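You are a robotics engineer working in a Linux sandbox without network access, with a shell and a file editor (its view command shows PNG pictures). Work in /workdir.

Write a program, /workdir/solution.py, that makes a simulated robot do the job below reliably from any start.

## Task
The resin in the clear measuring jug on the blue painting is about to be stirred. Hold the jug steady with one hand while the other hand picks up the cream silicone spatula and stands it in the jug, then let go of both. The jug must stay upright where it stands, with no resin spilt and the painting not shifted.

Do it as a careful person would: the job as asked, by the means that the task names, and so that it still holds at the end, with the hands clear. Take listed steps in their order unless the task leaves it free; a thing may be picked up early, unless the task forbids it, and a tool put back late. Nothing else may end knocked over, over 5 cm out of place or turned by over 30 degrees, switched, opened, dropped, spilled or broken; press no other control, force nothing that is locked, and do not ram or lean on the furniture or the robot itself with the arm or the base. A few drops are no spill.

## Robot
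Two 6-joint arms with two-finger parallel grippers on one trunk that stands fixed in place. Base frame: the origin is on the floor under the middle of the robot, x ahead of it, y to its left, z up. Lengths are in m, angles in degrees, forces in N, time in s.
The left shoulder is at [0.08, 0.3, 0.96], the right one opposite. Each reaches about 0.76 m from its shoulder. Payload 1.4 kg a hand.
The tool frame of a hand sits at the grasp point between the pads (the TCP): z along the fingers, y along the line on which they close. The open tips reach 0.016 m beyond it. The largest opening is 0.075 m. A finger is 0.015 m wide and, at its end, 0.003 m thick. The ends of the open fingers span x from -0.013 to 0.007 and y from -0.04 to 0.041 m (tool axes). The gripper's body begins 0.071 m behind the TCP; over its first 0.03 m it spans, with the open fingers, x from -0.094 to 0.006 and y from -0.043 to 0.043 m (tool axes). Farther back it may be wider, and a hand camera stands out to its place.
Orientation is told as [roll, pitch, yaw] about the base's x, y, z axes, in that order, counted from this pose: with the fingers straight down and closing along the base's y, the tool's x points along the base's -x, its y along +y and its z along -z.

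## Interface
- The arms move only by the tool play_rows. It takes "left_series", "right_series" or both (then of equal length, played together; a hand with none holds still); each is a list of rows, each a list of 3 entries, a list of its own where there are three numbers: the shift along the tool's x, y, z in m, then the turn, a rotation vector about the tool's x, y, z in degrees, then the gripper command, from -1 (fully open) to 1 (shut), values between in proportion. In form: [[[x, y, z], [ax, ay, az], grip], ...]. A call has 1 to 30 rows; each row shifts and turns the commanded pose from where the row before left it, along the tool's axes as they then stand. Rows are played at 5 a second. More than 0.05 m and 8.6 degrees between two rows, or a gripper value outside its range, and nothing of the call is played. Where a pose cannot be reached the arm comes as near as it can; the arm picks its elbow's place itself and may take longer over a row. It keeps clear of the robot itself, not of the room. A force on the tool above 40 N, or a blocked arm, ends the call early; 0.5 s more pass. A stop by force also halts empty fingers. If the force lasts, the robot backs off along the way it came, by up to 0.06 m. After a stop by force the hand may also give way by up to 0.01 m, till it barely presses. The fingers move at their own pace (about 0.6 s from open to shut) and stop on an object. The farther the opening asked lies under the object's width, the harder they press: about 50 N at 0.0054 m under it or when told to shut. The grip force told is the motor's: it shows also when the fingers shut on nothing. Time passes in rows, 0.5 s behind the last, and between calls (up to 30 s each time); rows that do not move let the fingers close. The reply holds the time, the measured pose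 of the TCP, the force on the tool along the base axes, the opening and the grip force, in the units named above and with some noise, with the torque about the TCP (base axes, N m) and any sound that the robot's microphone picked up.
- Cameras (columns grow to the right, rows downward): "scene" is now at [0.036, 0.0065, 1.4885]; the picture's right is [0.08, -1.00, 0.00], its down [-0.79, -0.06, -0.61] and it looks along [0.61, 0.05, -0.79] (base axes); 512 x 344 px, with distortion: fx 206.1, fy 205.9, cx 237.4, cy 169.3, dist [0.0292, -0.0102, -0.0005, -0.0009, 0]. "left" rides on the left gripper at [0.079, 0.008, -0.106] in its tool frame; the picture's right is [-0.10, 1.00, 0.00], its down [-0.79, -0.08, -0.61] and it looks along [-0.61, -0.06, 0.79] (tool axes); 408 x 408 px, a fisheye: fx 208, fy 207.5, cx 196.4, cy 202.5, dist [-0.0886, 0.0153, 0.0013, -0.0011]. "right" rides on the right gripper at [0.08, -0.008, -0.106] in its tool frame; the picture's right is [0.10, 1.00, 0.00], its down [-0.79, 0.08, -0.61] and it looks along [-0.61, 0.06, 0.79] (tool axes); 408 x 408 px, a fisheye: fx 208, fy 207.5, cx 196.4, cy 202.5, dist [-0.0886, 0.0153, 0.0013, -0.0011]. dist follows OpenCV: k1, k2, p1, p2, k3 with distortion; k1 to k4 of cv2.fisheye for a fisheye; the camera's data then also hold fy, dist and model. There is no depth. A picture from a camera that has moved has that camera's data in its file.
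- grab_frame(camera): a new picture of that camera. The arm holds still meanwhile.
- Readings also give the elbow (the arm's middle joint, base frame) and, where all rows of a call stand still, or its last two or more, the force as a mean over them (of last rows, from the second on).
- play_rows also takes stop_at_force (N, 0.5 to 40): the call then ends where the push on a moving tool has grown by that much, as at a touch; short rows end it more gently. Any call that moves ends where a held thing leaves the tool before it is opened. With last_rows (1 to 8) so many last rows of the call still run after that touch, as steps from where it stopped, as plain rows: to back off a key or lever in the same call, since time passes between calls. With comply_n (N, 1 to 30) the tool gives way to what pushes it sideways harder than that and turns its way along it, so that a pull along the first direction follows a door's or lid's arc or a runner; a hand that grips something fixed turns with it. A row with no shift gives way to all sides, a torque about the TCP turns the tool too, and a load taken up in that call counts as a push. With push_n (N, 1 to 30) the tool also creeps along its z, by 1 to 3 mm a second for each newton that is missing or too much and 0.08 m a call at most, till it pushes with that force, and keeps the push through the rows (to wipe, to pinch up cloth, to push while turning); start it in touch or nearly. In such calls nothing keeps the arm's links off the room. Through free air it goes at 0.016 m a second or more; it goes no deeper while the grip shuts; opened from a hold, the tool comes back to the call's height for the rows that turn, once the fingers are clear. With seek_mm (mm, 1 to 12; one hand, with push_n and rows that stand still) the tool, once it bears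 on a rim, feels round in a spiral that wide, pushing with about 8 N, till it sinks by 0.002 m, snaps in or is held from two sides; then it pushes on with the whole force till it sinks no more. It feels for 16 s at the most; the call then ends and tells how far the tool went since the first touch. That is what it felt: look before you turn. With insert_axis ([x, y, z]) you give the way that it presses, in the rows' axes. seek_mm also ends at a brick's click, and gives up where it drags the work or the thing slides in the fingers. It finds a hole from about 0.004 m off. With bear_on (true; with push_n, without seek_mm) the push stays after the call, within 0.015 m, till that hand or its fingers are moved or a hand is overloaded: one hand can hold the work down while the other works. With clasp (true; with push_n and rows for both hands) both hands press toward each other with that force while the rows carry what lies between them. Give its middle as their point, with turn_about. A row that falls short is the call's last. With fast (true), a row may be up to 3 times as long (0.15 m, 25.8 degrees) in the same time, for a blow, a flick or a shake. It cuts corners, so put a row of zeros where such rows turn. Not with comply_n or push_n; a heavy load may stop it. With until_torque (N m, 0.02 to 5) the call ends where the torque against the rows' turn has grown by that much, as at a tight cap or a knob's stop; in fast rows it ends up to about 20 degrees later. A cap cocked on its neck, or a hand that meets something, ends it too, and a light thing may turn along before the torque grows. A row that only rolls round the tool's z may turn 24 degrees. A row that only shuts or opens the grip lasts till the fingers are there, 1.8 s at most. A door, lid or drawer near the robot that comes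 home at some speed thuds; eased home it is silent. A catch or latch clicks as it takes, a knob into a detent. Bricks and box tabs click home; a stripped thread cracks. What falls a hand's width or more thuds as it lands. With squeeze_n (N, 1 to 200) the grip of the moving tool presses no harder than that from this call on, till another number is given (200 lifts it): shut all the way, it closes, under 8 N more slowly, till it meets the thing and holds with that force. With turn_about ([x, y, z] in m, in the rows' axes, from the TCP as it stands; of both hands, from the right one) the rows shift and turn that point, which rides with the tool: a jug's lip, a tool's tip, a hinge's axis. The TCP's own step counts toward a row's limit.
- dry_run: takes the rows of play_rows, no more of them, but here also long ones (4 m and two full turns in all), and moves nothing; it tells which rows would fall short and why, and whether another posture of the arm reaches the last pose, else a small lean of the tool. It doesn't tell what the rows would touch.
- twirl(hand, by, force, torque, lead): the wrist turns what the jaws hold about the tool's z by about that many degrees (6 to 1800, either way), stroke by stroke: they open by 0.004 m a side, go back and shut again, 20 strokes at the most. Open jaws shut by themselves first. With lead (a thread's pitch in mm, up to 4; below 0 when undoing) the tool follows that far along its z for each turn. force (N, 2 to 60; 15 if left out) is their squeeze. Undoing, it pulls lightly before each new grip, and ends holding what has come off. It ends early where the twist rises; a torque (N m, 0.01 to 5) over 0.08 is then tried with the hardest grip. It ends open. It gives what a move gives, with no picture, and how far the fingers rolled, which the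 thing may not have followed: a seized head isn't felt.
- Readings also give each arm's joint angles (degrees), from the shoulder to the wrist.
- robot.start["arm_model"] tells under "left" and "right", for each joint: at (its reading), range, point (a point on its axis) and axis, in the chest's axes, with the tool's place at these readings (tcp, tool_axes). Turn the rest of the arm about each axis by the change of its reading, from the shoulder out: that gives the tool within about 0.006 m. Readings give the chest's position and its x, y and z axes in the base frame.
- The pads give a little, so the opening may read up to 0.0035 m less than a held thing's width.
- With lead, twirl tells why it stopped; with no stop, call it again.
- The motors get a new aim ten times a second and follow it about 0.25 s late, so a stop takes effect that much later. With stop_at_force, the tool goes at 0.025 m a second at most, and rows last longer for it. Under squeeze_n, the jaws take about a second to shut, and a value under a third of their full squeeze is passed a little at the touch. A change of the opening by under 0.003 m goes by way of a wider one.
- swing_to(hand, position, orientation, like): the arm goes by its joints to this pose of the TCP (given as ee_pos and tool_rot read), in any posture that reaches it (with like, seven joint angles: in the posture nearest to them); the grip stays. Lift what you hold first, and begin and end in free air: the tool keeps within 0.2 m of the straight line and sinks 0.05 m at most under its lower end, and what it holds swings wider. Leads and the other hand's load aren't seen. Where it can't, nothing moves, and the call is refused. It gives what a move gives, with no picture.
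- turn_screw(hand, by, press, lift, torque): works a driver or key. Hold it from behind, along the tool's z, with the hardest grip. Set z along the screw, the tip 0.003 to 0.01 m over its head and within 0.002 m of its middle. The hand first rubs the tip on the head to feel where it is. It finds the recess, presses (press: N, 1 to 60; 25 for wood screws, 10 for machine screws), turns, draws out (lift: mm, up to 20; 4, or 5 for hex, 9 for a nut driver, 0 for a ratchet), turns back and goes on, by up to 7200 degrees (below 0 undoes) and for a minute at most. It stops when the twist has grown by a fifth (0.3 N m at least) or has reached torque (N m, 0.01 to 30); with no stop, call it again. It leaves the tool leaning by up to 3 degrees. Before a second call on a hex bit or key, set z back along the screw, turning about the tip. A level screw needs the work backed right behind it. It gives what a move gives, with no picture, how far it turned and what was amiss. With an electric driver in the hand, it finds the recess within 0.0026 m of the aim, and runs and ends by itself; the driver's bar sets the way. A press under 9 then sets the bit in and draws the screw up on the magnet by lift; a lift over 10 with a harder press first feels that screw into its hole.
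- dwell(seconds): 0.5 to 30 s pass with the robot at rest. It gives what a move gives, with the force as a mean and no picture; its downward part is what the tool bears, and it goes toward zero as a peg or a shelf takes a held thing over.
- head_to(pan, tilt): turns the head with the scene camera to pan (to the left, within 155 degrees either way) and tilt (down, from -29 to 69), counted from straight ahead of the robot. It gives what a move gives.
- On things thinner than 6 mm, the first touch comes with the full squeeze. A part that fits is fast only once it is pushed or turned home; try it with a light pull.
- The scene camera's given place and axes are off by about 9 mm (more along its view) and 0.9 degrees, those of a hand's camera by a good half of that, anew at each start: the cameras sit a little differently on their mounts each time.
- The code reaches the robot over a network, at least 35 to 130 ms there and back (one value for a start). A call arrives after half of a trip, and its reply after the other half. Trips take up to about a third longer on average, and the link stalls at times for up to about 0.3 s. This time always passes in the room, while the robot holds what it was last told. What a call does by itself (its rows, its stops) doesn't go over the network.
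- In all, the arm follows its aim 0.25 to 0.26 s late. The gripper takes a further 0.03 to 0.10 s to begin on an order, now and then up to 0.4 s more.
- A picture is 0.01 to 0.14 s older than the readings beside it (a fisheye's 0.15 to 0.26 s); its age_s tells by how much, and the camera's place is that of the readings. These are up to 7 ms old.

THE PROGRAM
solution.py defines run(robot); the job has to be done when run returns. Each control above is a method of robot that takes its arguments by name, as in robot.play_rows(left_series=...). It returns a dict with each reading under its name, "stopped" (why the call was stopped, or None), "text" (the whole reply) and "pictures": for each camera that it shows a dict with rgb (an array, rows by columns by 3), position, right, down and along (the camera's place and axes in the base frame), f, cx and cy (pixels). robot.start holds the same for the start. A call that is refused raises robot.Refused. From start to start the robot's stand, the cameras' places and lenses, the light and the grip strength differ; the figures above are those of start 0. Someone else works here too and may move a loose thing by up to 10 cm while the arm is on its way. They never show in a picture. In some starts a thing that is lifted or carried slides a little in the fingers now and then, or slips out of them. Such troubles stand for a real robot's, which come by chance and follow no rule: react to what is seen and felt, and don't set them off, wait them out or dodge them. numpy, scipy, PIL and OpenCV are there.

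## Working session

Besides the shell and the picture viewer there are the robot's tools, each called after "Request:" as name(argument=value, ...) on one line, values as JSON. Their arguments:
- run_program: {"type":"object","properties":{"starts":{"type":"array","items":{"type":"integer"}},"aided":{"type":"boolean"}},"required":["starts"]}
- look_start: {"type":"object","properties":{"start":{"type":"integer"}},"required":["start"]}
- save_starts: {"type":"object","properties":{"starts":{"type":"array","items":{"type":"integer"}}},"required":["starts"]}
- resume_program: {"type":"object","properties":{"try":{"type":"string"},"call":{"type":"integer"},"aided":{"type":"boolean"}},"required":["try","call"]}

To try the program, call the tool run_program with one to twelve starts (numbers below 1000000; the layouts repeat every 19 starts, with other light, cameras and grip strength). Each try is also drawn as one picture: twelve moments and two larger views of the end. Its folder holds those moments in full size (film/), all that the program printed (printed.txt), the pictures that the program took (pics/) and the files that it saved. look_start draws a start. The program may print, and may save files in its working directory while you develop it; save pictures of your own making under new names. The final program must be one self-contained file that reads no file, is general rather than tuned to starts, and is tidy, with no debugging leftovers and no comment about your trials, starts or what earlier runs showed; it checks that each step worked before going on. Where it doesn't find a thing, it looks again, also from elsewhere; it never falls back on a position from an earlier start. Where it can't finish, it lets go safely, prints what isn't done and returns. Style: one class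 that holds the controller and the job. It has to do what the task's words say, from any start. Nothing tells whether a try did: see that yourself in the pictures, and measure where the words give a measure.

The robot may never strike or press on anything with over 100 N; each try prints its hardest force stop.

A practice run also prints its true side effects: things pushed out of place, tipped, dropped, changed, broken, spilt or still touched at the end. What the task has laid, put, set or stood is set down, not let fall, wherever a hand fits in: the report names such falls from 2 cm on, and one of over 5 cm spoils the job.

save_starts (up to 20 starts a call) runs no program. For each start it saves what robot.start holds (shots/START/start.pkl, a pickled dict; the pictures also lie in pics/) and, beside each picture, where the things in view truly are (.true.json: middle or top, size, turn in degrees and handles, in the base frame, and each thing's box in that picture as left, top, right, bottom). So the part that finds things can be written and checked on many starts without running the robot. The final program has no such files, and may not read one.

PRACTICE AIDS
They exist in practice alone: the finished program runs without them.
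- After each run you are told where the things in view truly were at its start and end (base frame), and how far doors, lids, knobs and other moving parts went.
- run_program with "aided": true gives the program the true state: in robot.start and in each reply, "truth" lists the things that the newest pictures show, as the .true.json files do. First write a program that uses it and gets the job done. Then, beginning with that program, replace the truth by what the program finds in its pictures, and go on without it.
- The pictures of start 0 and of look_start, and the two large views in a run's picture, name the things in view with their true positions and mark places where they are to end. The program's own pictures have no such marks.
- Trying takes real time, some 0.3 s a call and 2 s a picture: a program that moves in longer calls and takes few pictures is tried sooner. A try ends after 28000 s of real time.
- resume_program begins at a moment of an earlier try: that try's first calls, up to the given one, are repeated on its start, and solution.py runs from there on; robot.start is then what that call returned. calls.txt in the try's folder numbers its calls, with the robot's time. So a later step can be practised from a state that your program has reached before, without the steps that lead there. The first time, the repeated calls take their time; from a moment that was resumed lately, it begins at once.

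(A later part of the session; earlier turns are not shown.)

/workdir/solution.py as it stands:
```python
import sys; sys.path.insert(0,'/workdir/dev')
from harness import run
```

Request:
run_program(starts=[14,15,16,17,18,19,20,21,22,23,24,25], aided=true)

```text
start 14: the program ran to its end; ended at 101 s after 76 calls; force stops 0; side effects: none; picture: runs/011_start14/film.png
truly, at the start (base frame, m): measuring jug middle [0.591, -0.109, 1.009], turned -89.0 degrees; silicone spatula middle [0.518, 0.15, 0.942], turned -90.0 degrees; jug top [0.591, -0.126, 0.942], turned -89.0 degrees; stand cup middle [0.499, -0.323, 0.89], turned -70.0 degrees; stand cup middle [0.502, 0.189, 0.89], turned -50.0 degrees; notched spreader middle [0.521, -0.496, 0.861], turned -98.0 degrees; stoneware spatula pot middle [0.58, 0.47, 0.923], turned -90.0 degrees; second drawer middle [0.59, 0.382, 0.72], slid to 0.0 (shut 0.0, open 0.36); fourth drawer middle [0.588, -0.5, 0.719], slid to 0.0 (shut 0.0, open 0.36); pour painting middle [0.602, -0.046, 0.929], turned -88.0 degrees; mixing cup middle [0.5, -0.65, 0.906], turned -90.0 degrees; third drawer middle [0.588, -0.038, 0.719], slid to 0.0 (shut 0.0, open 0.36); spirit level middle [0.65, 0.575, 0.886], turned 2.0 degrees
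truly, at the end (base frame, m): measuring jug middle [0.593, -0.108, 1.009], turned -90.0 degrees; silicone spatula middle [0.563, -0.101, 1.059], turned -36.0 degrees; jug top [0.593, -0.126, 0.942], turned -90.0 degrees; stand cup middle [0.499, -0.323, 0.89], turned -70.0 degrees; stand cup middle [0.502, 0.189, 0.89], turned -50.0 degrees; notched spreader middle [0.521, -0.496, 0.861], turned -98.0 degrees; stoneware spatula pot middle [0.58, 0.47, 0.923], turned -90.0 degrees; pour painting middle [0.603, -0.046, 0.929], turned -89.0 degrees; mixing cup middle [0.5, -0.65, 0.906], turned -90.0 degrees; stand cup middle [0.701, 0.219, 0.89], turned -30.0 degrees
truly, parts that move: second drawer slides from 0 (shut) to 360 (open) mm: 0 at the start, 0 to 0 on the way, 0 at the end; fourth drawer slides from 0 (shut) to 360 (open) mm: 0 at the start, 0 to 0 on the way, 0 at the end; third drawer slides from 0 (shut) to 360 (open) mm: 0 at the start, 0 to 0 on the way, 0 at the end

start 15: the program ran to its end; ended at 97 s after 77 calls; force stops 0; side effects: none; picture: runs/011_start15/film.png
truly, at the start (base frame, m): measuring jug middle [0.591, -0.109, 1.009], turned -89.0 degrees; silicone spatula middle [0.518, 0.15, 0.942], turned -90.0 degrees; jug top [0.591, -0.126, 0.942], turned -89.0 degrees; stand cup middle [0.499, -0.323, 0.89], turned -70.0 degrees; stand cup middle [0.502, 0.189, 0.89], turned -50.0 degrees; notched spreader middle [0.521, -0.496, 0.861], turned -98.0 degrees; stoneware spatula pot middle [0.58, 0.47, 0.923], turned -90.0 degrees; second drawer middle [0.59, 0.382, 0.72], slid to 0.0 (shut 0.0, open 0.36); fourth drawer middle [0.588, -0.5, 0.719], slid to 0.0 (shut 0.0, open 0.36); pour painting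 middle [0.602, -0.046, 0.929], turned -88.0 degrees; mixing cup middle [0.5, -0.65, 0.906], turned -90.0 degrees; third drawer middle [0.588, -0.038, 0.719], slid to 0.0 (shut 0.0, open 0.36); spirit level middle [0.65, 0.575, 0.886], turned 2.0 degrees
truly, at the end (base frame, m): measuring jug middle [0.591, -0.109, 1.009], turned -90.0 degrees; silicone spatula middle [0.561, -0.101, 1.06], turned -37.0 degrees; jug top [0.591, -0.127, 0.942], turned -90.0 degrees; stand cup middle [0.499, -0.323, 0.89], turned -70.0 degrees; stand cup middle [0.502, 0.189, 0.89], turned -50.0 degrees; stoneware spatula pot middle [0.58, 0.47, 0.923], turned -90.0 degrees; notched spreader middle [0.521, -0.496, 0.861], turned -98.0 degrees; pour painting middle [0.603, -0.046, 0.929], turned -89.0 degrees; mixing cup middle [0.5, -0.65, 0.906], turned -90.0 degrees
truly, parts that move: second drawer slides from 0 (shut) to 360 (open) mm: 0 at the start, 0 to 0 on the way, 0 at the end; fourth drawer slides from 0 (shut) to 360 (open) mm: 0 at the start, 0 to 0 on the way, 0 at the end; third drawer slides from 0 (shut) to 360 (open) mm: 0 at the start, 0 to 0 on the way, 0 at the end

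start 16: the program ran to its end; ended at 94 s after 75 calls; force stops 0; side effects: none; picture: runs/011_start16/film.png
truly, at the start (base frame, m): measuring jug middle [0.591, -0.109, 1.009], turned -89.0 degrees; silicone spatula middle [0.518, 0.15, 0.942], turned -90.0 degrees; jug top [0.591, -0.126, 0.942], turned -89.0 degrees; stand cup middle [0.499, -0.323, 0.89], turned -70.0 degrees; stand cup middle [0.502, 0.189, 0.89], turned -50.0 degrees; notched spreader middle [0.521, -0.496, 0.861], turned -98.0 degrees; stoneware spatula pot middle [0.58, 0.47, 0.923], turned -90.0 degrees; second drawer middle [0.59, 0.382, 0.72], slid to 0.0 (shut 0.0, open 0.36); fourth drawer middle [0.588, -0.5, 0.719], slid to 0.0 (shut 0.0, open 0.36); pour painting middle [0.602, -0.046, 0.929], turned -88.0 degrees; mixing cup middle [0.5, -0.65, 0.906], turned -90.0 degrees; third drawer middle [0.588, -0.038, 0.719], slid to 0.0 (shut 0.0, open 0.36); spirit level middle [0.65, 0.575, 0.886], turned 2.0 degrees
truly, at the end (base frame, m): measuring jug middle [0.594, -0.108, 1.009], turned -92.0 degrees; silicone spatula middle [0.561, -0.101, 1.061], turned -37.0 degrees; jug top [0.593, -0.126, 0.942], turned -92.0 degrees; stand cup middle [0.499, -0.323, 0.89], turned -70.0 degrees; stand cup middle [0.502, 0.189, 0.89], turned -50.0 degrees; stoneware spatula pot middle [0.58, 0.47, 0.923], turned -90.0 degrees; notched spreader middle [0.521, -0.496, 0.861], turned -98.0 degrees; pour painting middle [0.603, -0.047, 0.929], turned -88.0 degrees; mixing cup middle [0.5, -0.65, 0.906], turned -90.0 degrees
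truly, parts that move: second drawer slides from 0 (shut) to 360 (open) mm: 0 at the start, 0 to 0 on the way, 0 at the end; fourth drawer slides from 0 (shut) to 360 (open) mm: 0 at the start, 0 to 0 on the way, 0 at the end; third drawer slides from 0 (shut) to 360 (open) mm: 0 at the start, 0 to 0 on the way, 0 at the end

start 17: the program ran to its end; ended at 94 s after 75 calls; force stops 0; side effects: none; picture: runs/011_start17/film.png
truly, at the start (base frame, m): measuring jug middle [0.591, -0.109, 1.009], turned -89.0 degrees; silicone spatula middle [0.518, 0.15, 0.942], turned -90.0 degrees; jug top [0.591, -0.126, 0.942], turned -89.0 degrees; stand cup middle [0.499, -0.323, 0.89], turned -70.0 degrees; stand cup middle [0.502, 0.189, 0.89], turned -50.0 degrees; notched spreader middle [0.521, -0.496, 0.861], turned -98.0 degrees; stoneware spatula pot middle [0.58, 0.47, 0.923], turned -90.0 degrees; second drawer middle [0.59, 0.382, 0.72], slid to 0.0 (shut 0.0, open 0.36); fourth drawer middle [0.588, -0.5, 0.719], slid to 0.0 (shut 0.0, open 0.36); pour painting middle [0.602, -0.046, 0.929], turned -88.0 degrees; mixing cup middle [0.5, -0.65, 0.906], turned -90.0 degrees; third drawer middle [0.588, -0.038, 0.719], slid to 0.0 (shut 0.0, open 0.36); spirit level middle [0.65, 0.575, 0.886], turned 2.0 degrees
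truly, at the end (base frame, m): measuring jug middle [0.598, -0.106, 1.009], turned -94.0 degrees; silicone spatula middle [0.566, -0.102, 1.058], turned -38.0 degrees; jug top [0.597, -0.124, 0.942], turned -94.0 degrees; stand cup middle [0.499, -0.323, 0.89], turned -70.0 degrees; stand cup middle [0.502, 0.189, 0.89], turned -50.0 degrees; stoneware spatula pot middle [0.58, 0.47, 0.923], turned -90.0 degrees; notched spreader middle [0.521, -0.496, 0.861], turned -98.0 degrees; pour painting middle [0.603, -0.046, 0.929], turned -89.0 degrees; mixing cup middle [0.5, -0.65, 0.906], turned -90.0 degrees
truly, parts that move: second drawer slides from 0 (shut) to 360 (open) mm: 0 at the start, 0 to 0 on the way, 0 at the end; fourth drawer slides from 0 (shut) to 360 (open) mm: 0 at the start, 0 to 0 on the way, 0 at the end; third drawer slides from 0 (shut) to 360 (open) mm: 0 at the start, 0 to 0 on the way, 0 at the end

start 18: the program ran to its end; ended at 92 s after 73 calls; force stops 0; side effects: none; picture: runs/011_start18/film.png
truly, at the start (base frame, m): measuring jug middle [0.591, -0.109, 1.009], turned -89.0 degrees; silicone spatula middle [0.518, 0.15, 0.942], turned -90.0 degrees; jug top [0.591, -0.126, 0.942], turned -89.0 degrees; stand cup middle [0.499, -0.323, 0.89], turned -70.0 degrees; stand cup middle [0.502, 0.189, 0.89], turned -50.0 degrees; notched spreader middle [0.521, -0.496, 0.861], turned -98.0 degrees; stoneware spatula pot middle [0.58, 0.47, 0.923], turned -90.0 degrees; second drawer middle [0.59, 0.382, 0.72], slid to 0.0 (shut 0.0, open 0.36); fourth drawer middle [0.588, -0.5, 0.719], slid to 0.0 (shut 0.0, open 0.36); pour painting middle [0.602, -0.046, 0.929], turned -88.0 degrees; mixing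 cup middle [0.5, -0.65, 0.906], turned -90.0 degrees; third drawer middle [0.588, -0.038, 0.719], slid to 0.0 (shut 0.0, open 0.36); spirit level middle [0.65, 0.575, 0.886], turned 2.0 degrees
truly, at the end (base frame, m): measuring jug middle [0.593, -0.108, 1.009], turned -92.0 degrees; silicone spatula middle [0.558, -0.106, 1.06], turned -38.0 degrees; jug top [0.593, -0.126, 0.942], turned -92.0 degrees; stand cup middle [0.499, -0.323, 0.89], turned -70.0 degrees; stand cup middle [0.502, 0.189, 0.89], turned -50.0 degrees; notched spreader middle [0.521, -0.496, 0.861], turned -98.0 degrees; stoneware spatula pot middle [0.58, 0.47, 0.923], turned -90.0 degrees; pour painting middle [0.603, -0.046, 0.929], turned -89.0 degrees; mixing cup middle [0.5, -0.65, 0.906], turned -90.0 degrees
truly, parts that move: second drawer slides from 0 (shut) to 360 (open) mm: 0 at the start, 0 to 0 on the way, 0 at the end; fourth drawer slides from 0 (shut) to 360 (open) mm: 0 at the start, 0 to 0 on the way, 0 at the end; third drawer slides from 0 (shut) to 360 (open) mm: 0 at the start, 0 to 0 on the way, 0 at the end

start 19: the program ran to its end; ended at 94 s after 75 calls; force stops 0; side effects: none; picture: runs/011_start19/film.png
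truly, at the start (base frame, m): measuring jug middle [0.591, -0.059, 1.009], turned -89.0 degrees; silicone spatula middle [0.518, 0.2, 0.942], turned -90.0 degrees; jug top [0.591, -0.076, 0.942], turned -89.0 degrees; stand cup middle [0.499, -0.273, 0.89], turned -70.0 degrees; stand cup middle [0.502, 0.239, 0.89], turned -50.0 degrees; notched spreader middle [0.521, -0.446, 0.861], turned -98.0 degrees; stoneware spatula pot middle [0.58, 0.52, 0.923], turned -90.0 degrees; second drawer middle [0.59, 0.432, 0.72], slid to 0.0 (shut 0.0, open 0.36); mixing cup middle [0.5, -0.6, 0.906], turned -90.0 degrees; fourth drawer middle [0.588, -0.45, 0.719], slid to 0.0 (shut 0.0, open 0.36); pour painting middle [0.602, 0.004, 0.929], turned -88.0 degrees; third drawer middle [0.588, 0.012, 0.719], slid to 0.0 (shut 0.0, open 0.36)
truly, at the end (base frame, m): measuring jug middle [0.592, -0.059, 1.009], turned -91.0 degrees; silicone spatula middle [0.562, -0.055, 1.059], turned -35.0 degrees; jug top [0.592, -0.076, 0.942], turned -91.0 degrees; stand cup middle [0.499, -0.273, 0.89], turned -70.0 degrees; stand cup middle [0.502, 0.239, 0.89], turned -50.0 degrees; notched spreader middle [0.521, -0.446, 0.861], turned -98.0 degrees; stoneware spatula pot middle [0.58, 0.52, 0.923], turned -90.0 degrees; mixing cup middle [0.5, -0.6, 0.906], turned -90.0 degrees; pour painting middle [0.603, 0.004, 0.929], turned -89.0 degrees
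truly, parts that move: second drawer slides from 0 (shut) to 360 (open) mm: 0 at the start, 0 to 0 on the way, 0 at the end; fourth drawer slides from 0 (shut) to 360 (open) mm: 0 at the start, 0 to 0 on the way, 0 at the end; third drawer slides from 0 (shut) to 360 (open) mm: 0 at the start, 0 to 0 on the way, 0 at the end

start 20: the program ran to its end; ended at 97 s after 75 calls; force stops 0; side effects: none; picture: runs/011_start20/film.png
truly, at the start (base frame, m): measuring jug middle [0.641, -0.109, 1.009], turned -89.0 degrees; silicone spatula middle [0.568, 0.15, 0.942], turned -90.0 degrees; jug top [0.641, -0.126, 0.942], turned -89.0 degrees; stand cup middle [0.549, -0.323, 0.89], turned -70.0 degrees; notched spreader middle [0.571, -0.496, 0.861], turned -98.0 degrees; stand cup middle [0.552, 0.189, 0.89], turned -50.0 degrees; fourth drawer middle [0.638, -0.5, 0.719], slid to 0.0 (shut 0.0, open 0.36); pour painting middle [0.652, -0.046, 0.929], turned -88.0 degrees; stoneware spatula pot middle [0.63, 0.47, 0.923], turned -90.0 degrees; second drawer middle [0.64, 0.382, 0.72], slid to 0.0 (shut 0.0, open 0.36); mixing cup middle [0.55, -0.65, 0.906], turned -90.0 degrees; third drawer middle [0.638, -0.038, 0.719], slid to 0.0 (shut 0.0, open 0.36); mixing cup middle [0.805, -0.427, 0.906], turned -90.0 degrees
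truly, at the end (base frame, m): measuring jug middle [0.642, -0.109, 1.009], turned -90.0 degrees; silicone spatula middle [0.609, -0.102, 1.061], turned -34.0 degrees; jug top [0.642, -0.127, 0.942], turned -90.0 degrees; stand cup middle [0.549, -0.323, 0.89], turned -70.0 degrees; stand cup middle [0.552, 0.189, 0.89], turned -50.0 degrees; stoneware spatula pot middle [0.63, 0.47, 0.923], turned -90.0 degrees; notched spreader middle [0.571, -0.496, 0.861], turned -98.0 degrees
truly, parts that move: fourth drawer slides from 0 (shut) to 360 (open) mm: 0 at the start, 0 to 0 on the way, 0 at the end; second drawer slides from 0 (shut) to 360 (open) mm: 0 at the start, 0 to 0 on the way, 0 at the end; third drawer slides from 0 (shut) to 360 (open) mm: 0 at the start, 0 to 0 on the way, 0 at the end

start 21: the program ran to its end; ended at 100 s after 75 calls; force stops 0; side effects: none; picture: runs/011_start21/film.png
truly, at the start (base frame, m): measuring jug middle [0.591, -0.109, 1.009], turned -89.0 degrees; silicone spatula middle [0.518, 0.15, 0.942], turned -90.0 degrees; jug top [0.591, -0.126, 0.942], turned -89.0 degrees; stand cup middle [0.499, -0.323, 0.89], turned -70.0 degrees; stand cup middle [0.502, 0.189, 0.89], turned -50.0 degrees; notched spreader middle [0.521, -0.496, 0.861], turned -98.0 degrees; stoneware spatula pot middle [0.58, 0.47, 0.923], turned -90.0 degrees; second drawer middle [0.59, 0.382, 0.72], slid to 0.0 (shut 0.0, open 0.36); fourth drawer middle [0.588, -0.5, 0.719], slid to 0.0 (shut 0.0, open 0.36); pour painting middle [0.602, -0.046, 0.929], turned -88.0 degrees; mixing cup middle [0.5, -0.65, 0.906], turned -90.0 degrees; third drawer middle [0.588, -0.038, 0.719], slid to 0.0 (shut 0.0, open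 0.36); spirit level middle [0.65, 0.575, 0.886], turned 2.0 degrees
truly, at the end (base frame, m): measuring jug middle [0.59, -0.108, 1.009], turned -90.0 degrees; silicone spatula middle [0.561, -0.1, 1.059], turned -35.0 degrees; jug top [0.59, -0.126, 0.942], turned -90.0 degrees; stand cup middle [0.499, -0.323, 0.89], turned -70.0 degrees; stand cup middle [0.502, 0.19, 0.89], turned -50.0 degrees; stoneware spatula pot middle [0.58, 0.47, 0.923], turned -90.0 degrees; notched spreader middle [0.521, -0.496, 0.861], turned -98.0 degrees; pour painting middle [0.603, -0.045, 0.929], turned -89.0 degrees; mixing cup middle [0.5, -0.65, 0.906], turned -90.0 degrees
truly, parts that move: second drawer slides from 0 (shut) to 360 (open) mm: 0 at the start, 0 to 0 on the way, 0 at the end; fourth drawer slides from 0 (shut) to 360 (open) mm: 0 at the start, 0 to 0 on the way, 0 at the end; third drawer slides from 0 (shut) to 360 (open) mm: 0 at the start, 0 to 0 on the way, 0 at the end

start 22: the program ran to its end; ended at 104 s after 78 calls; force stops 0; side effects: none; picture: runs/011_start22/film.png
truly, at the start (base frame, m): measuring jug middle [0.591, -0.059, 1.009], turned -89.0 degrees; silicone spatula middle [0.518, 0.2, 0.942], turned -90.0 degrees; jug top [0.591, -0.076, 0.942], turned -89.0 degrees; stand cup middle [0.499, -0.273, 0.89], turned -70.0 degrees; stand cup middle [0.502, 0.239, 0.89], turned -50.0 degrees; notched spreader middle [0.521, -0.446, 0.861], turned -98.0 degrees; stoneware spatula pot middle [0.58, 0.52, 0.923], turned -90.0 degrees; second drawer middle [0.59, 0.432, 0.72], slid to 0.0 (shut 0.0, open 0.36); mixing cup middle [0.5, -0.6, 0.906], turned -90.0 degrees; fourth drawer middle [0.588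, -0.45, 0.719], slid to 0.0 (shut 0.0, open 0.36); stand cup middle [0.701, 0.269, 0.89], turned -30.0 degrees; pour painting middle [0.602, 0.004, 0.929], turned -88.0 degrees; third drawer middle [0.588, 0.012, 0.719], slid to 0.0 (shut 0.0, open 0.36)
truly, at the end (base frame, m): measuring jug middle [0.586, -0.063, 1.009], turned -86.0 degrees; silicone spatula middle [0.557, -0.055, 1.059], turned -32.0 degrees; jug top [0.587, -0.08, 0.942], turned -86.0 degrees; stand cup middle [0.502, 0.239, 0.89], turned -50.0 degrees; stand cup middle [0.499, -0.273, 0.89], turned -70.0 degrees; notched spreader middle [0.521, -0.446, 0.861], turned -98.0 degrees; stoneware spatula pot middle [0.58, 0.52, 0.923], turned -90.0 degrees; mixing cup middle [0.5, -0.6, 0.906], turned -90.0 degrees; pour painting middle [0.602, 0.004, 0.929], turned -89.0 degrees
truly, parts that move: second drawer slides from 0 (shut) to 360 (open) mm: 0 at the start, 0 to 0 on the way, 0 at the end; fourth drawer slides from 0 (shut) to 360 (open) mm: 0 at the start, 0 to 0 on the way, 0 at the end; third drawer slides from 0 (shut) to 360 (open) mm: 0 at the start, 0 to 0 on the way, 0 at the end

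start 23: the program ran to its end; ended at 99 s after 74 calls; force stops 0; side effects: none; picture: runs/011_start23/film.png
truly, at the start (base frame, m): measuring jug middle [0.641, -0.109, 1.009], turned -89.0 degrees; silicone spatula middle [0.568, 0.15, 0.942], turned -90.0 degrees; jug top [0.641, -0.126, 0.942], turned -89.0 degrees; stand cup middle [0.549, -0.323, 0.89], turned -70.0 degrees; notched spreader middle [0.571, -0.496, 0.861], turned -98.0 degrees; stand cup middle [0.552, 0.189, 0.89], turned -50.0 degrees; fourth drawer middle [0.638, -0.5, 0.719], slid to 0.0 (shut 0.0, open 0.36); pour painting middle [0.652, -0.046, 0.929], turned -88.0 degrees; stoneware spatula pot middle [0.63, 0.47, 0.923], turned -90.0 degrees; second drawer middle [0.64, 0.382, 0.72], slid to 0.0 (shut 0.0, open 0.36); mixing cup middle [0.55, -0.65, 0.906], turned -90.0 degrees; third drawer middle [0.638, -0.038, 0.719], slid to 0.0 (shut 0.0, open 0.36); mixing cup middle [0.805, -0.427, 0.906], turned -90.0 degrees
truly, at the end (base frame, m): measuring jug middle [0.638, -0.111, 1.009], turned -86.0 degrees; silicone spatula middle [0.609, -0.103, 1.06], turned -34.0 degrees; jug top [0.639, -0.129, 0.942], turned -86.0 degrees; stand cup middle [0.549, -0.323, 0.89], turned -70.0 degrees; stand cup middle [0.552, 0.189, 0.89], turned -50.0 degrees; stoneware spatula pot middle [0.63, 0.47, 0.923], turned -90.0 degrees; notched spreader middle [0.571, -0.496, 0.861], turned -98.0 degrees; pour painting middle [0.653, -0.046, 0.929], turned -89.0 degrees
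truly, parts that move: fourth drawer slides from 0 (shut) to 360 (open) mm: 0 at the start, 0 to 0 on the way, 0 at the end; second drawer slides from 0 (shut) to 360 (open) mm: 0 at the start, 0 to 0 on the way, 0 at the end; third drawer slides from 0 (shut) to 360 (open) mm: 0 at the start, 0 to 0 on the way, 0 at the end

start 24: the program ran to its end; ended at 91 s after 72 calls; force stops 0; side effects: none; picture: runs/011_start24/film.png
truly, at the start (base frame, m): measuring jug middle [0.591, -0.109, 1.009], turned -89.0 degrees; silicone spatula middle [0.518, 0.15, 0.942], turned -90.0 degrees; jug top [0.591, -0.126, 0.942], turned -89.0 degrees; stand cup middle [0.499, -0.323, 0.89], turned -70.0 degrees; stand cup middle [0.502, 0.189, 0.89], turned -50.0 degrees; notched spreader middle [0.521, -0.496, 0.861], turned -98.0 degrees; stoneware spatula pot middle [0.58, 0.47, 0.923], turned -90.0 degrees; second drawer middle [0.59, 0.382, 0.72], slid to 0.0 (shut 0.0, open 0.36); fourth drawer middle [0.588, -0.5, 0.719], slid to 0.0 (shut 0.0, open 0.36); pour painting middle [0.602, -0.046, 0.929], turned -88.0 degrees; mixing cup middle [0.5, -0.65, 0.906], turned -90.0 degrees; third drawer middle [0.588, -0.038, 0.719], slid to 0.0 (shut 0.0, open 0.36); spirit level middle [0.65, 0.575, 0.886], turned 2.0 degrees
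truly, at the end (base frame, m): measuring jug middle [0.595, -0.107, 1.009], turned -93.0 degrees; silicone spatula middle [0.56, -0.106, 1.059], turned -37.0 degrees; jug top [0.594, -0.125, 0.942], turned -93.0 degrees; stand cup middle [0.499, -0.323, 0.89], turned -70.0 degrees; stand cup middle [0.502, 0.189, 0.89], turned -50.0 degrees; notched spreader middle [0.521, -0.496, 0.861], turned -98.0 degrees; stoneware spatula pot middle [0.58, 0.47, 0.923], turned -90.0 degrees; pour painting middle [0.603, -0.046, 0.929], turned -89.0 degrees; mixing cup middle [0.5, -0.65, 0.906], turned -90.0 degrees
truly, parts that move: second drawer slides from 0 (shut) to 360 (open) mm: 0 at the start, 0 to 0 on the way, 0 at the end; fourth drawer slides from 0 (shut) to 360 (open) mm: 0 at the start, 0 to 0 on the way, 0 at the end; third drawer slides from 0 (shut) to 360 (open) mm: 0 at the start, 0 to 0 on the way, 0 at the end

start 25: the program ran to its end; ended at 97 s after 73 calls; force stops 0; side effects: none; picture: runs/011_start25/film.png
truly, at the start (base frame, m): measuring jug middle [0.591, -0.059, 1.009], turned -89.0 degrees; silicone spatula middle [0.518, 0.2, 0.942], turned -90.0 degrees; jug top [0.591, -0.076, 0.942], turned -89.0 degrees; stand cup middle [0.499, -0.273, 0.89], turned -70.0 degrees; stand cup middle [0.502, 0.239, 0.89], turned -50.0 degrees; notched spreader middle [0.521, -0.446, 0.861], turned -98.0 degrees; stoneware spatula pot middle [0.58, 0.52, 0.923], turned -90.0 degrees; second drawer middle [0.59, 0.432, 0.72], slid to 0.0 (shut 0.0, open 0.36); mixing cup middle [0.5, -0.6, 0.906], turned -90.0 degrees; fourth drawer middle [0.588, -0.45, 0.719], slid to 0.0 (shut 0.0, open 0.36); pour painting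 middle [0.602, 0.004, 0.929], turned -88.0 degrees; third drawer middle [0.588, 0.012, 0.719], slid to 0.0 (shut 0.0, open 0.36)
truly, at the end (base frame, m): measuring jug middle [0.594, -0.058, 1.009], turned -92.0 degrees; silicone spatula middle [0.561, -0.056, 1.059], turned -35.0 degrees; jug top [0.594, -0.076, 0.942], turned -92.0 degrees; stand cup middle [0.499, -0.273, 0.89], turned -70.0 degrees; stand cup middle [0.502, 0.239, 0.89], turned -50.0 degrees; notched spreader middle [0.521, -0.446, 0.861], turned -98.0 degrees; stoneware spatula pot middle [0.58, 0.52, 0.923], turned -90.0 degrees; mixing cup middle [0.5, -0.6, 0.906], turned -90.0 degrees; pour painting middle [0.603, 0.004, 0.929], turned -89.0 degrees
truly, parts that move: second drawer slides from 0 (shut) to 360 (open) mm: 0 at the start, 0 to 0 on the way, 0 at the end; fourth drawer slides from 0 (shut) to 360 (open) mm: 0 at the start, 0 to 0 on the way, 0 at the end; third drawer slides from 0 (shut) to 360 (open) mm: 0 at the start, 0 to 0 on the way, 0 at the end
```

```bash
cd /workdir && for s in 14 15 16 17 18 19 20 21 22 23 24 25; do echo "== $s $(grep -h plan_ runs/011_start$s/detail.txt | awk '{printf "%s,%s ",$3,$4}') $(grep -h 'jaws.* 0 ->' runs/011_start$s/detail.txt | awk '{printf "%s/%s ",$6,$7}')"; grep -B1 track_spatula runs/011_start$s/detail.txt | grep -v '^--' | sed -e 's/.*fit #[0-9]* d//' -e 's/.*track_spatula//' -e 's/truth \[[^,]*,[^,]*,/z/' | paste - - | tr -s ' '| cut -c1-130; done
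```

```text
== 14 -40,22 50,77  0.0065/12.6 0.0076/42.4 
 [-15.6 -1.1 -13.1 3.7 -3.9 -2.3] sup [97.1 65.7]	 tip [ 16.7 199. ] lean 39 z 1.235] yaw -39.0 tilt 39
 [ 7.5 0.1 -2.5 -0.7 -1.1 -0.1] sup [95.2 81.9]	 tip [ 6.3 85.7] lean 28 z 1.137] yaw -40.0 tilt 28
 [ 5.6 -4.5 -15.2 0.3 5.5 -11.4] sup [52.4 7. ]	 tip [ 8.9 10.9] lean 21 z 1.06] yaw -39.0 tilt 21
 [-5.1 14.2 1.7 -2.1 0.4 -3.2] sup [88.6 54.3]	 tip [ 6.7 15.8] lean 24 z 1.059] yaw -36.0 tilt 24
== 15 -45,22 55,82  0.0072/46.1 0.0075/44.8 
 [-0.5 1.1 -8.8 4.3 0.4 0.3] sup [95.2 72.5]	 tip [ 17.6 174. ] lean 36 z 1.216] yaw -41.0 tilt 36
 [ 1.8 -1.6 4.7 1.5 0.6 0.2] sup [97.1 82.9]	 tip [ 7. 91.9] lean 27 z 1.143] yaw -41.0 tilt 28
 [ 7.6 -2.3 -5.8 2.5 5.5 -19.5] sup [76.2 26.6]	 tip [6.5 2.2] lean 19 z 1.061] yaw -40.0 tilt 21
 [-4.7 8.9 2. -2.8 0.3 -3.1] sup [89.5 45.7]	 tip [8.4 8.5] lean 23 z 1.06] yaw -38.0 tilt 23
== 16 -45,22 55,82  0.006/10.5 0.007/32.4 
 [12.2 2.9 8.4 2.4 2.3 5.5] sup [96.2 69.5]	 tip [ 30.1 154.4] lean 31 z 1.201] yaw -38.0 tilt 32
 [ 0.3 2.6 -4.3 -0.5 -1.1 -0.7] sup [93.3 80. ]	 tip [ 4.4 90.1] lean 28 z 1.14] yaw -39.0 tilt 29
 [-9.8 4.4 -0.6 2.5 -1.7 -0.8] sup [84.8 59. ]	 tip [ 5.4 13.4] lean 20 z 1.063] yaw -39.0 tilt 20
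 [ 1.7 2.5 0.1 -0.4 -0.1 -0.6] sup [88.6 54.3]	 tip [ 5.4 11.8] lean 21 z 1.061] yaw -37.0 tilt 20
== 17 -50,22 55,82  0.0062/8.6 0.0075/41.1 
 [12.9 -4.6 -8.7 4.9 -1.7 7. ] sup [95.2 59.6]	 tip [ 27.2 161.1] lean 30 z 1.206] yaw -41.0 tilt 31
 [ 4. 2.8 -0.2 0.9 -0.9 -0.8] sup [91.4 83.8]	 tip [ 7. 94.4] lean 29 z 1.143] yaw -41.0 tilt 29
 [ 0.6 0.7 -15.8 0.6 4.9 -13.1] sup [57.1 7.4]	 tip [13.7 7. ] lean 23 z 1.06] yaw -40.0 tilt 22
 [ 1.4 11.8 1.9 -0.1 1. -2.3] sup [77.1 53.3]	 tip [11.8 5. ] lean 25 z 1.058] yaw -38.0 tilt 25
== 18 -50,22 50,77  0.0065/29.5 0.0075/45.3 
 [ -7.6 -10.1 2.9 5.4 1.5 -1.2] sup [95.2 50. ]	 tip [ 7.3 196.6] lean 38 z 1.232] yaw -42.0 tilt 39
 [ 1.5 3.6 -3.7 -1. -1.7 -0.5] sup [93.3 78.1]	 tip [ 5. 90.6] lean 28 z 1.138] yaw -41.0 tilt 29
 [ 2.8 -19.1 1.4 0.1 7.4 -14. ] sup [59. 24.6]	 tip [ 5. 11.8] lean 21 z 1.061] yaw -41.0 tilt 21
 [ 1.1 8.9 1.2 -2.5 0.1 -2.2] sup [81. 53.5]	 tip [ 5.7 11.2] lean 23 z 1.059] yaw -40.0 tilt 23
== 19 -50,22 55,82  0.0059/43.2 0.0074/40.3 
 [ 8.1 -11.6 -6.8 5.2 -1. -1.7] sup [95.2 69.9]	 tip [ 5.9 187.6] lean 38 z 1.224] yaw -38.0 tilt 39
 [-2.9 -0.1 -6.1 1.8 -2.2 0.2] sup [96.2 85.7]	 tip [ 3.2 99. ] lean 28 z 1.144] yaw -37.0 tilt 29
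 [ -0.8 -0.8 -1. -1.3 -0.9 -13.7] sup [86.7 58.4]	 tip [9.8 7.3] lean 21 z 1.06] yaw -37.0 tilt 23
 [ 0.2 10.7 -0.3 -0.3 -0.7 -2.6] sup [94.3 62.7]	 tip [11.3 7.6] lean 24 z 1.058] yaw -35.0 tilt 25
== 20 -45,16 55,82  0.007/45.2 0.0076/39.9 
 [23.4 -5.2 2.7 3.6 1.8 7.9] sup [98.1 82.9]	 tip [ 25.3 129.6] lean 27 z 1.182] yaw -37.0 tilt 28
 [-2. 1.6 -1. 3.2 -0.7 -0.3] sup [93.3 76.2]	 tip [ 4.7 97.1] lean 28 z 1.147] yaw -37.0 tilt 29
 [ -1.9 -0.7 -0.5 -0.1 0.3 -13.8] sup [81.9 62.8]	 tip [2.5 3.4] lean 19 z 1.064] yaw -38.0 tilt 20
 [-3.6 0. 2. -4. 0.3 -0.6] sup [90.5 51.1]	 tip [1.1 7.7] lean 19 z 1.061] yaw -35.0 tilt 20
== 21 -45,22 55,82  0.0059/12.2 0.0075/44.8 
 [ -2.1 3.1 -14.2 2.4 1.7 1.3] sup [98.1 79.2]	 tip [ 32.1 177.7] lean 35 z 1.219] yaw -38.0 tilt 35
 [ 2.2 -1.3 3. -0.1 -0.1 0.3] sup [95.2 80. ]	 tip [ 5.1 91.3] lean 27 z 1.143] yaw -38.0 tilt 27
 [ -1. -1.4 -0.3 -0.5 -1.3 -13.5] sup [83.8 57.1]	 tip [8.7 2.5] lean 20 z 1.061] yaw -38.0 tilt 21
 [ 0.3 12.4 0.2 -0. -0.2 -3.4] sup [88.6 55.2]	 tip [10.7 3.3] lean 23 z 1.059] yaw -35.0 tilt 24
== 22 -50,22 55,82  0.008/21.2 0.0074/45.6 
 [ 1.4 2.7 -11.6 1.7 6.9 -20.9] sup [43.8 0. ]	 tip [ 25.4 170. ] lean 35 z 1.216] yaw -32.0 tilt 35
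 [-4. 0.7 -1.2 2.6 -0.8 -0.3] sup [97.1 68.4]	 tip [ 3.6 100.6] lean 28 z 1.151] yaw -33.0 tilt 28
 [ 9.9 -14.1 -3.7 1.6 7.3 -15.3] sup [52.4 8.6]	 tip [12.7 -0.6] lean 21 z 1.06] yaw -33.0 tilt 22
 [-6.4 12. 1.2 -1.2 -0. -3.2] sup [88.6 57.1]	 tip [12. 6.3] lean 24 z 1.059] yaw -32.0 tilt 24
== 23 -50,16 55,82  0.0076/21.2 0.0073/42.4 
 [ 33.2 0.9 -3.8 2. -2.2 -16.5] sup [85.7 54.9]	 tip [ 4.5 141.2] lean 37 z 1.194] yaw -36.0 tilt 36
 [-16. -7.7 10.5 1.1 2.1 5.3] sup [97.1 70.5]	 tip [ 16.6 100.4] lean 27 z 1.152] yaw -35.0 tilt 27
 [ 2.7 -2.4 0.9 0.1 -0. 0.7] sup [78.1 65.5]	 tip [6.3 1.6] lean 21 z 1.062] yaw -36.0 tilt 22
 [-2.9 2.7 0.6 -0.9 -0.2 -1.1] sup [93.3 64. ]	 tip [7.6 5. ] lean 22 z 1.06] yaw -34.0 tilt 23
== 24 -45,22 50,77  0.0059/13.2 0.0075/41.8 
 [-0.4 1.3 3.9 0.1 0.2 -1.8] sup [5.7 0. ]	 tip [ 2.2 195.4] lean 38 z 1.229] yaw -41.0 tilt 41
 [ 1.7 7.5 -8.5 -1.5 -3.2 -2.1] sup [89.5 70.5]	 tip [ 6.8 92.2] lean 30 z 1.137] yaw -41.0 tilt 31
 [ 6.5 -3.4 -15.1 0.6 5.4 -13.1] sup [53.3 12.5]	 tip [ 9.6 15.2] lean 23 z 1.061] yaw -40.0 tilt 22
 [-0.9 9.8 0.2 -1.3 0.2 -1.7] sup [86.7 60. ]	 tip [ 6.9 15.2] lean 24 z 1.059] yaw -37.0 tilt 24
== 25 -50,22 55,82  0.0069/10.8 0.0073/47.1 
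 [-2.2 3.9 -3.5 0.5 3.2 1.7] sup [97.1 80.8]	 tip [ 29.4 175.5] lean 35 z 1.217] yaw -34.0 tilt 36
 [ 0.1 4.5 -5. 4.1 -1.1 -1.1] sup [94.3 80. ]	 tip [ 3.8 95.3] lean 29 z 1.144] yaw -34.0 tilt 29
 [ 0.6 1.8 -14.1 1.4 5. -14. ] sup [63.8 11.3]	 tip [10.2 3.4] lean 21 z 1.06] yaw -34.0 tilt 22
 [-5. 12.2 -1.4 -0.6 -0.6 -3.3] sup [83.8 47.6]	 tip [10.3 9.1] lean 24 z 1.059] yaw -35.0 tilt 25
```

View /workdir/runs/011_start22/film.png

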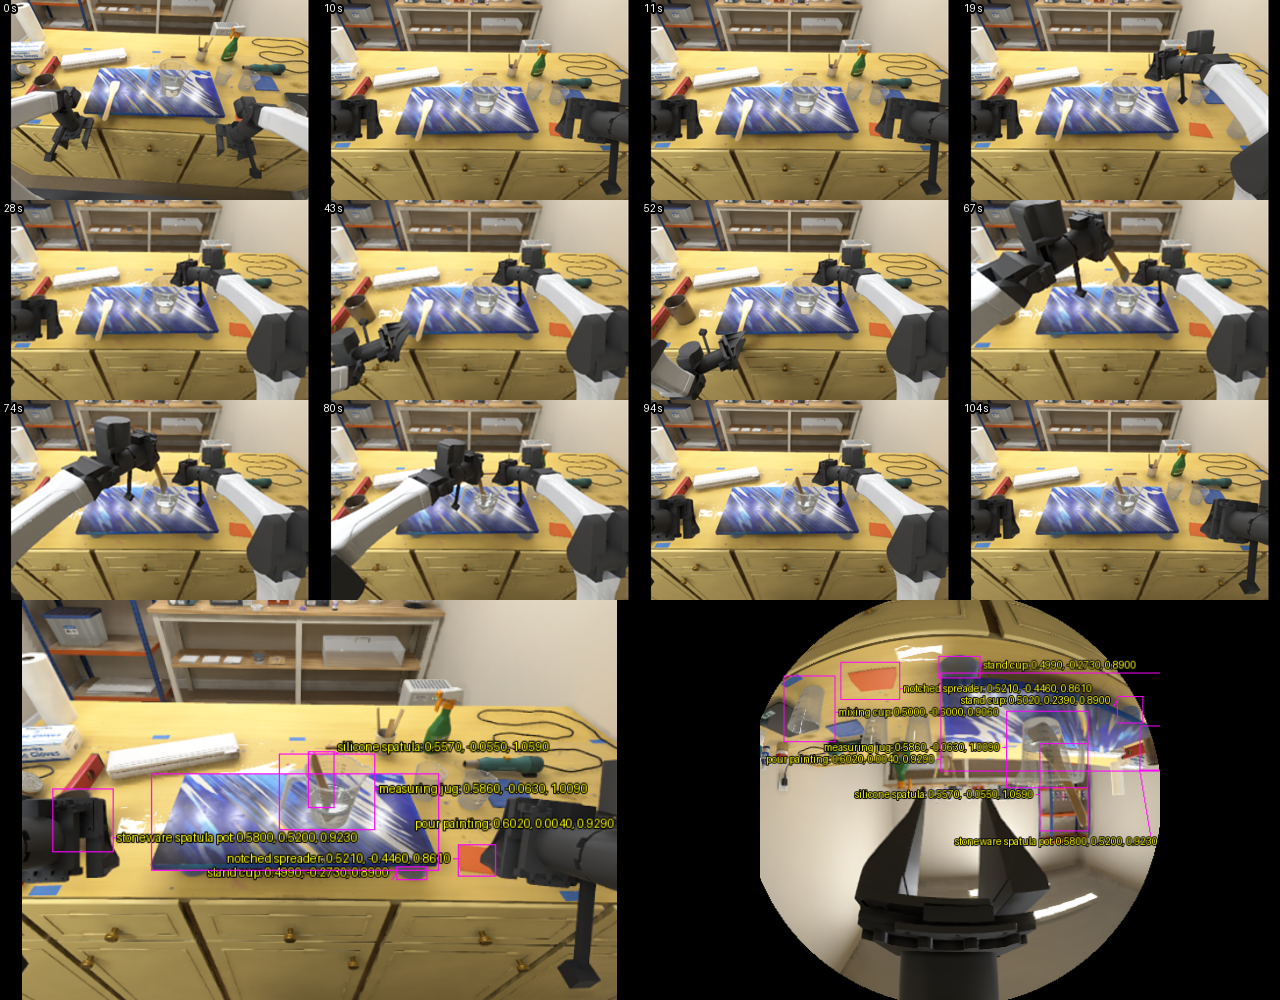

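```bash
cd /workdir && cp dev/job.py solution.py && cp dev/job.py dev/job_v1.py
```

```text
(no output)
```

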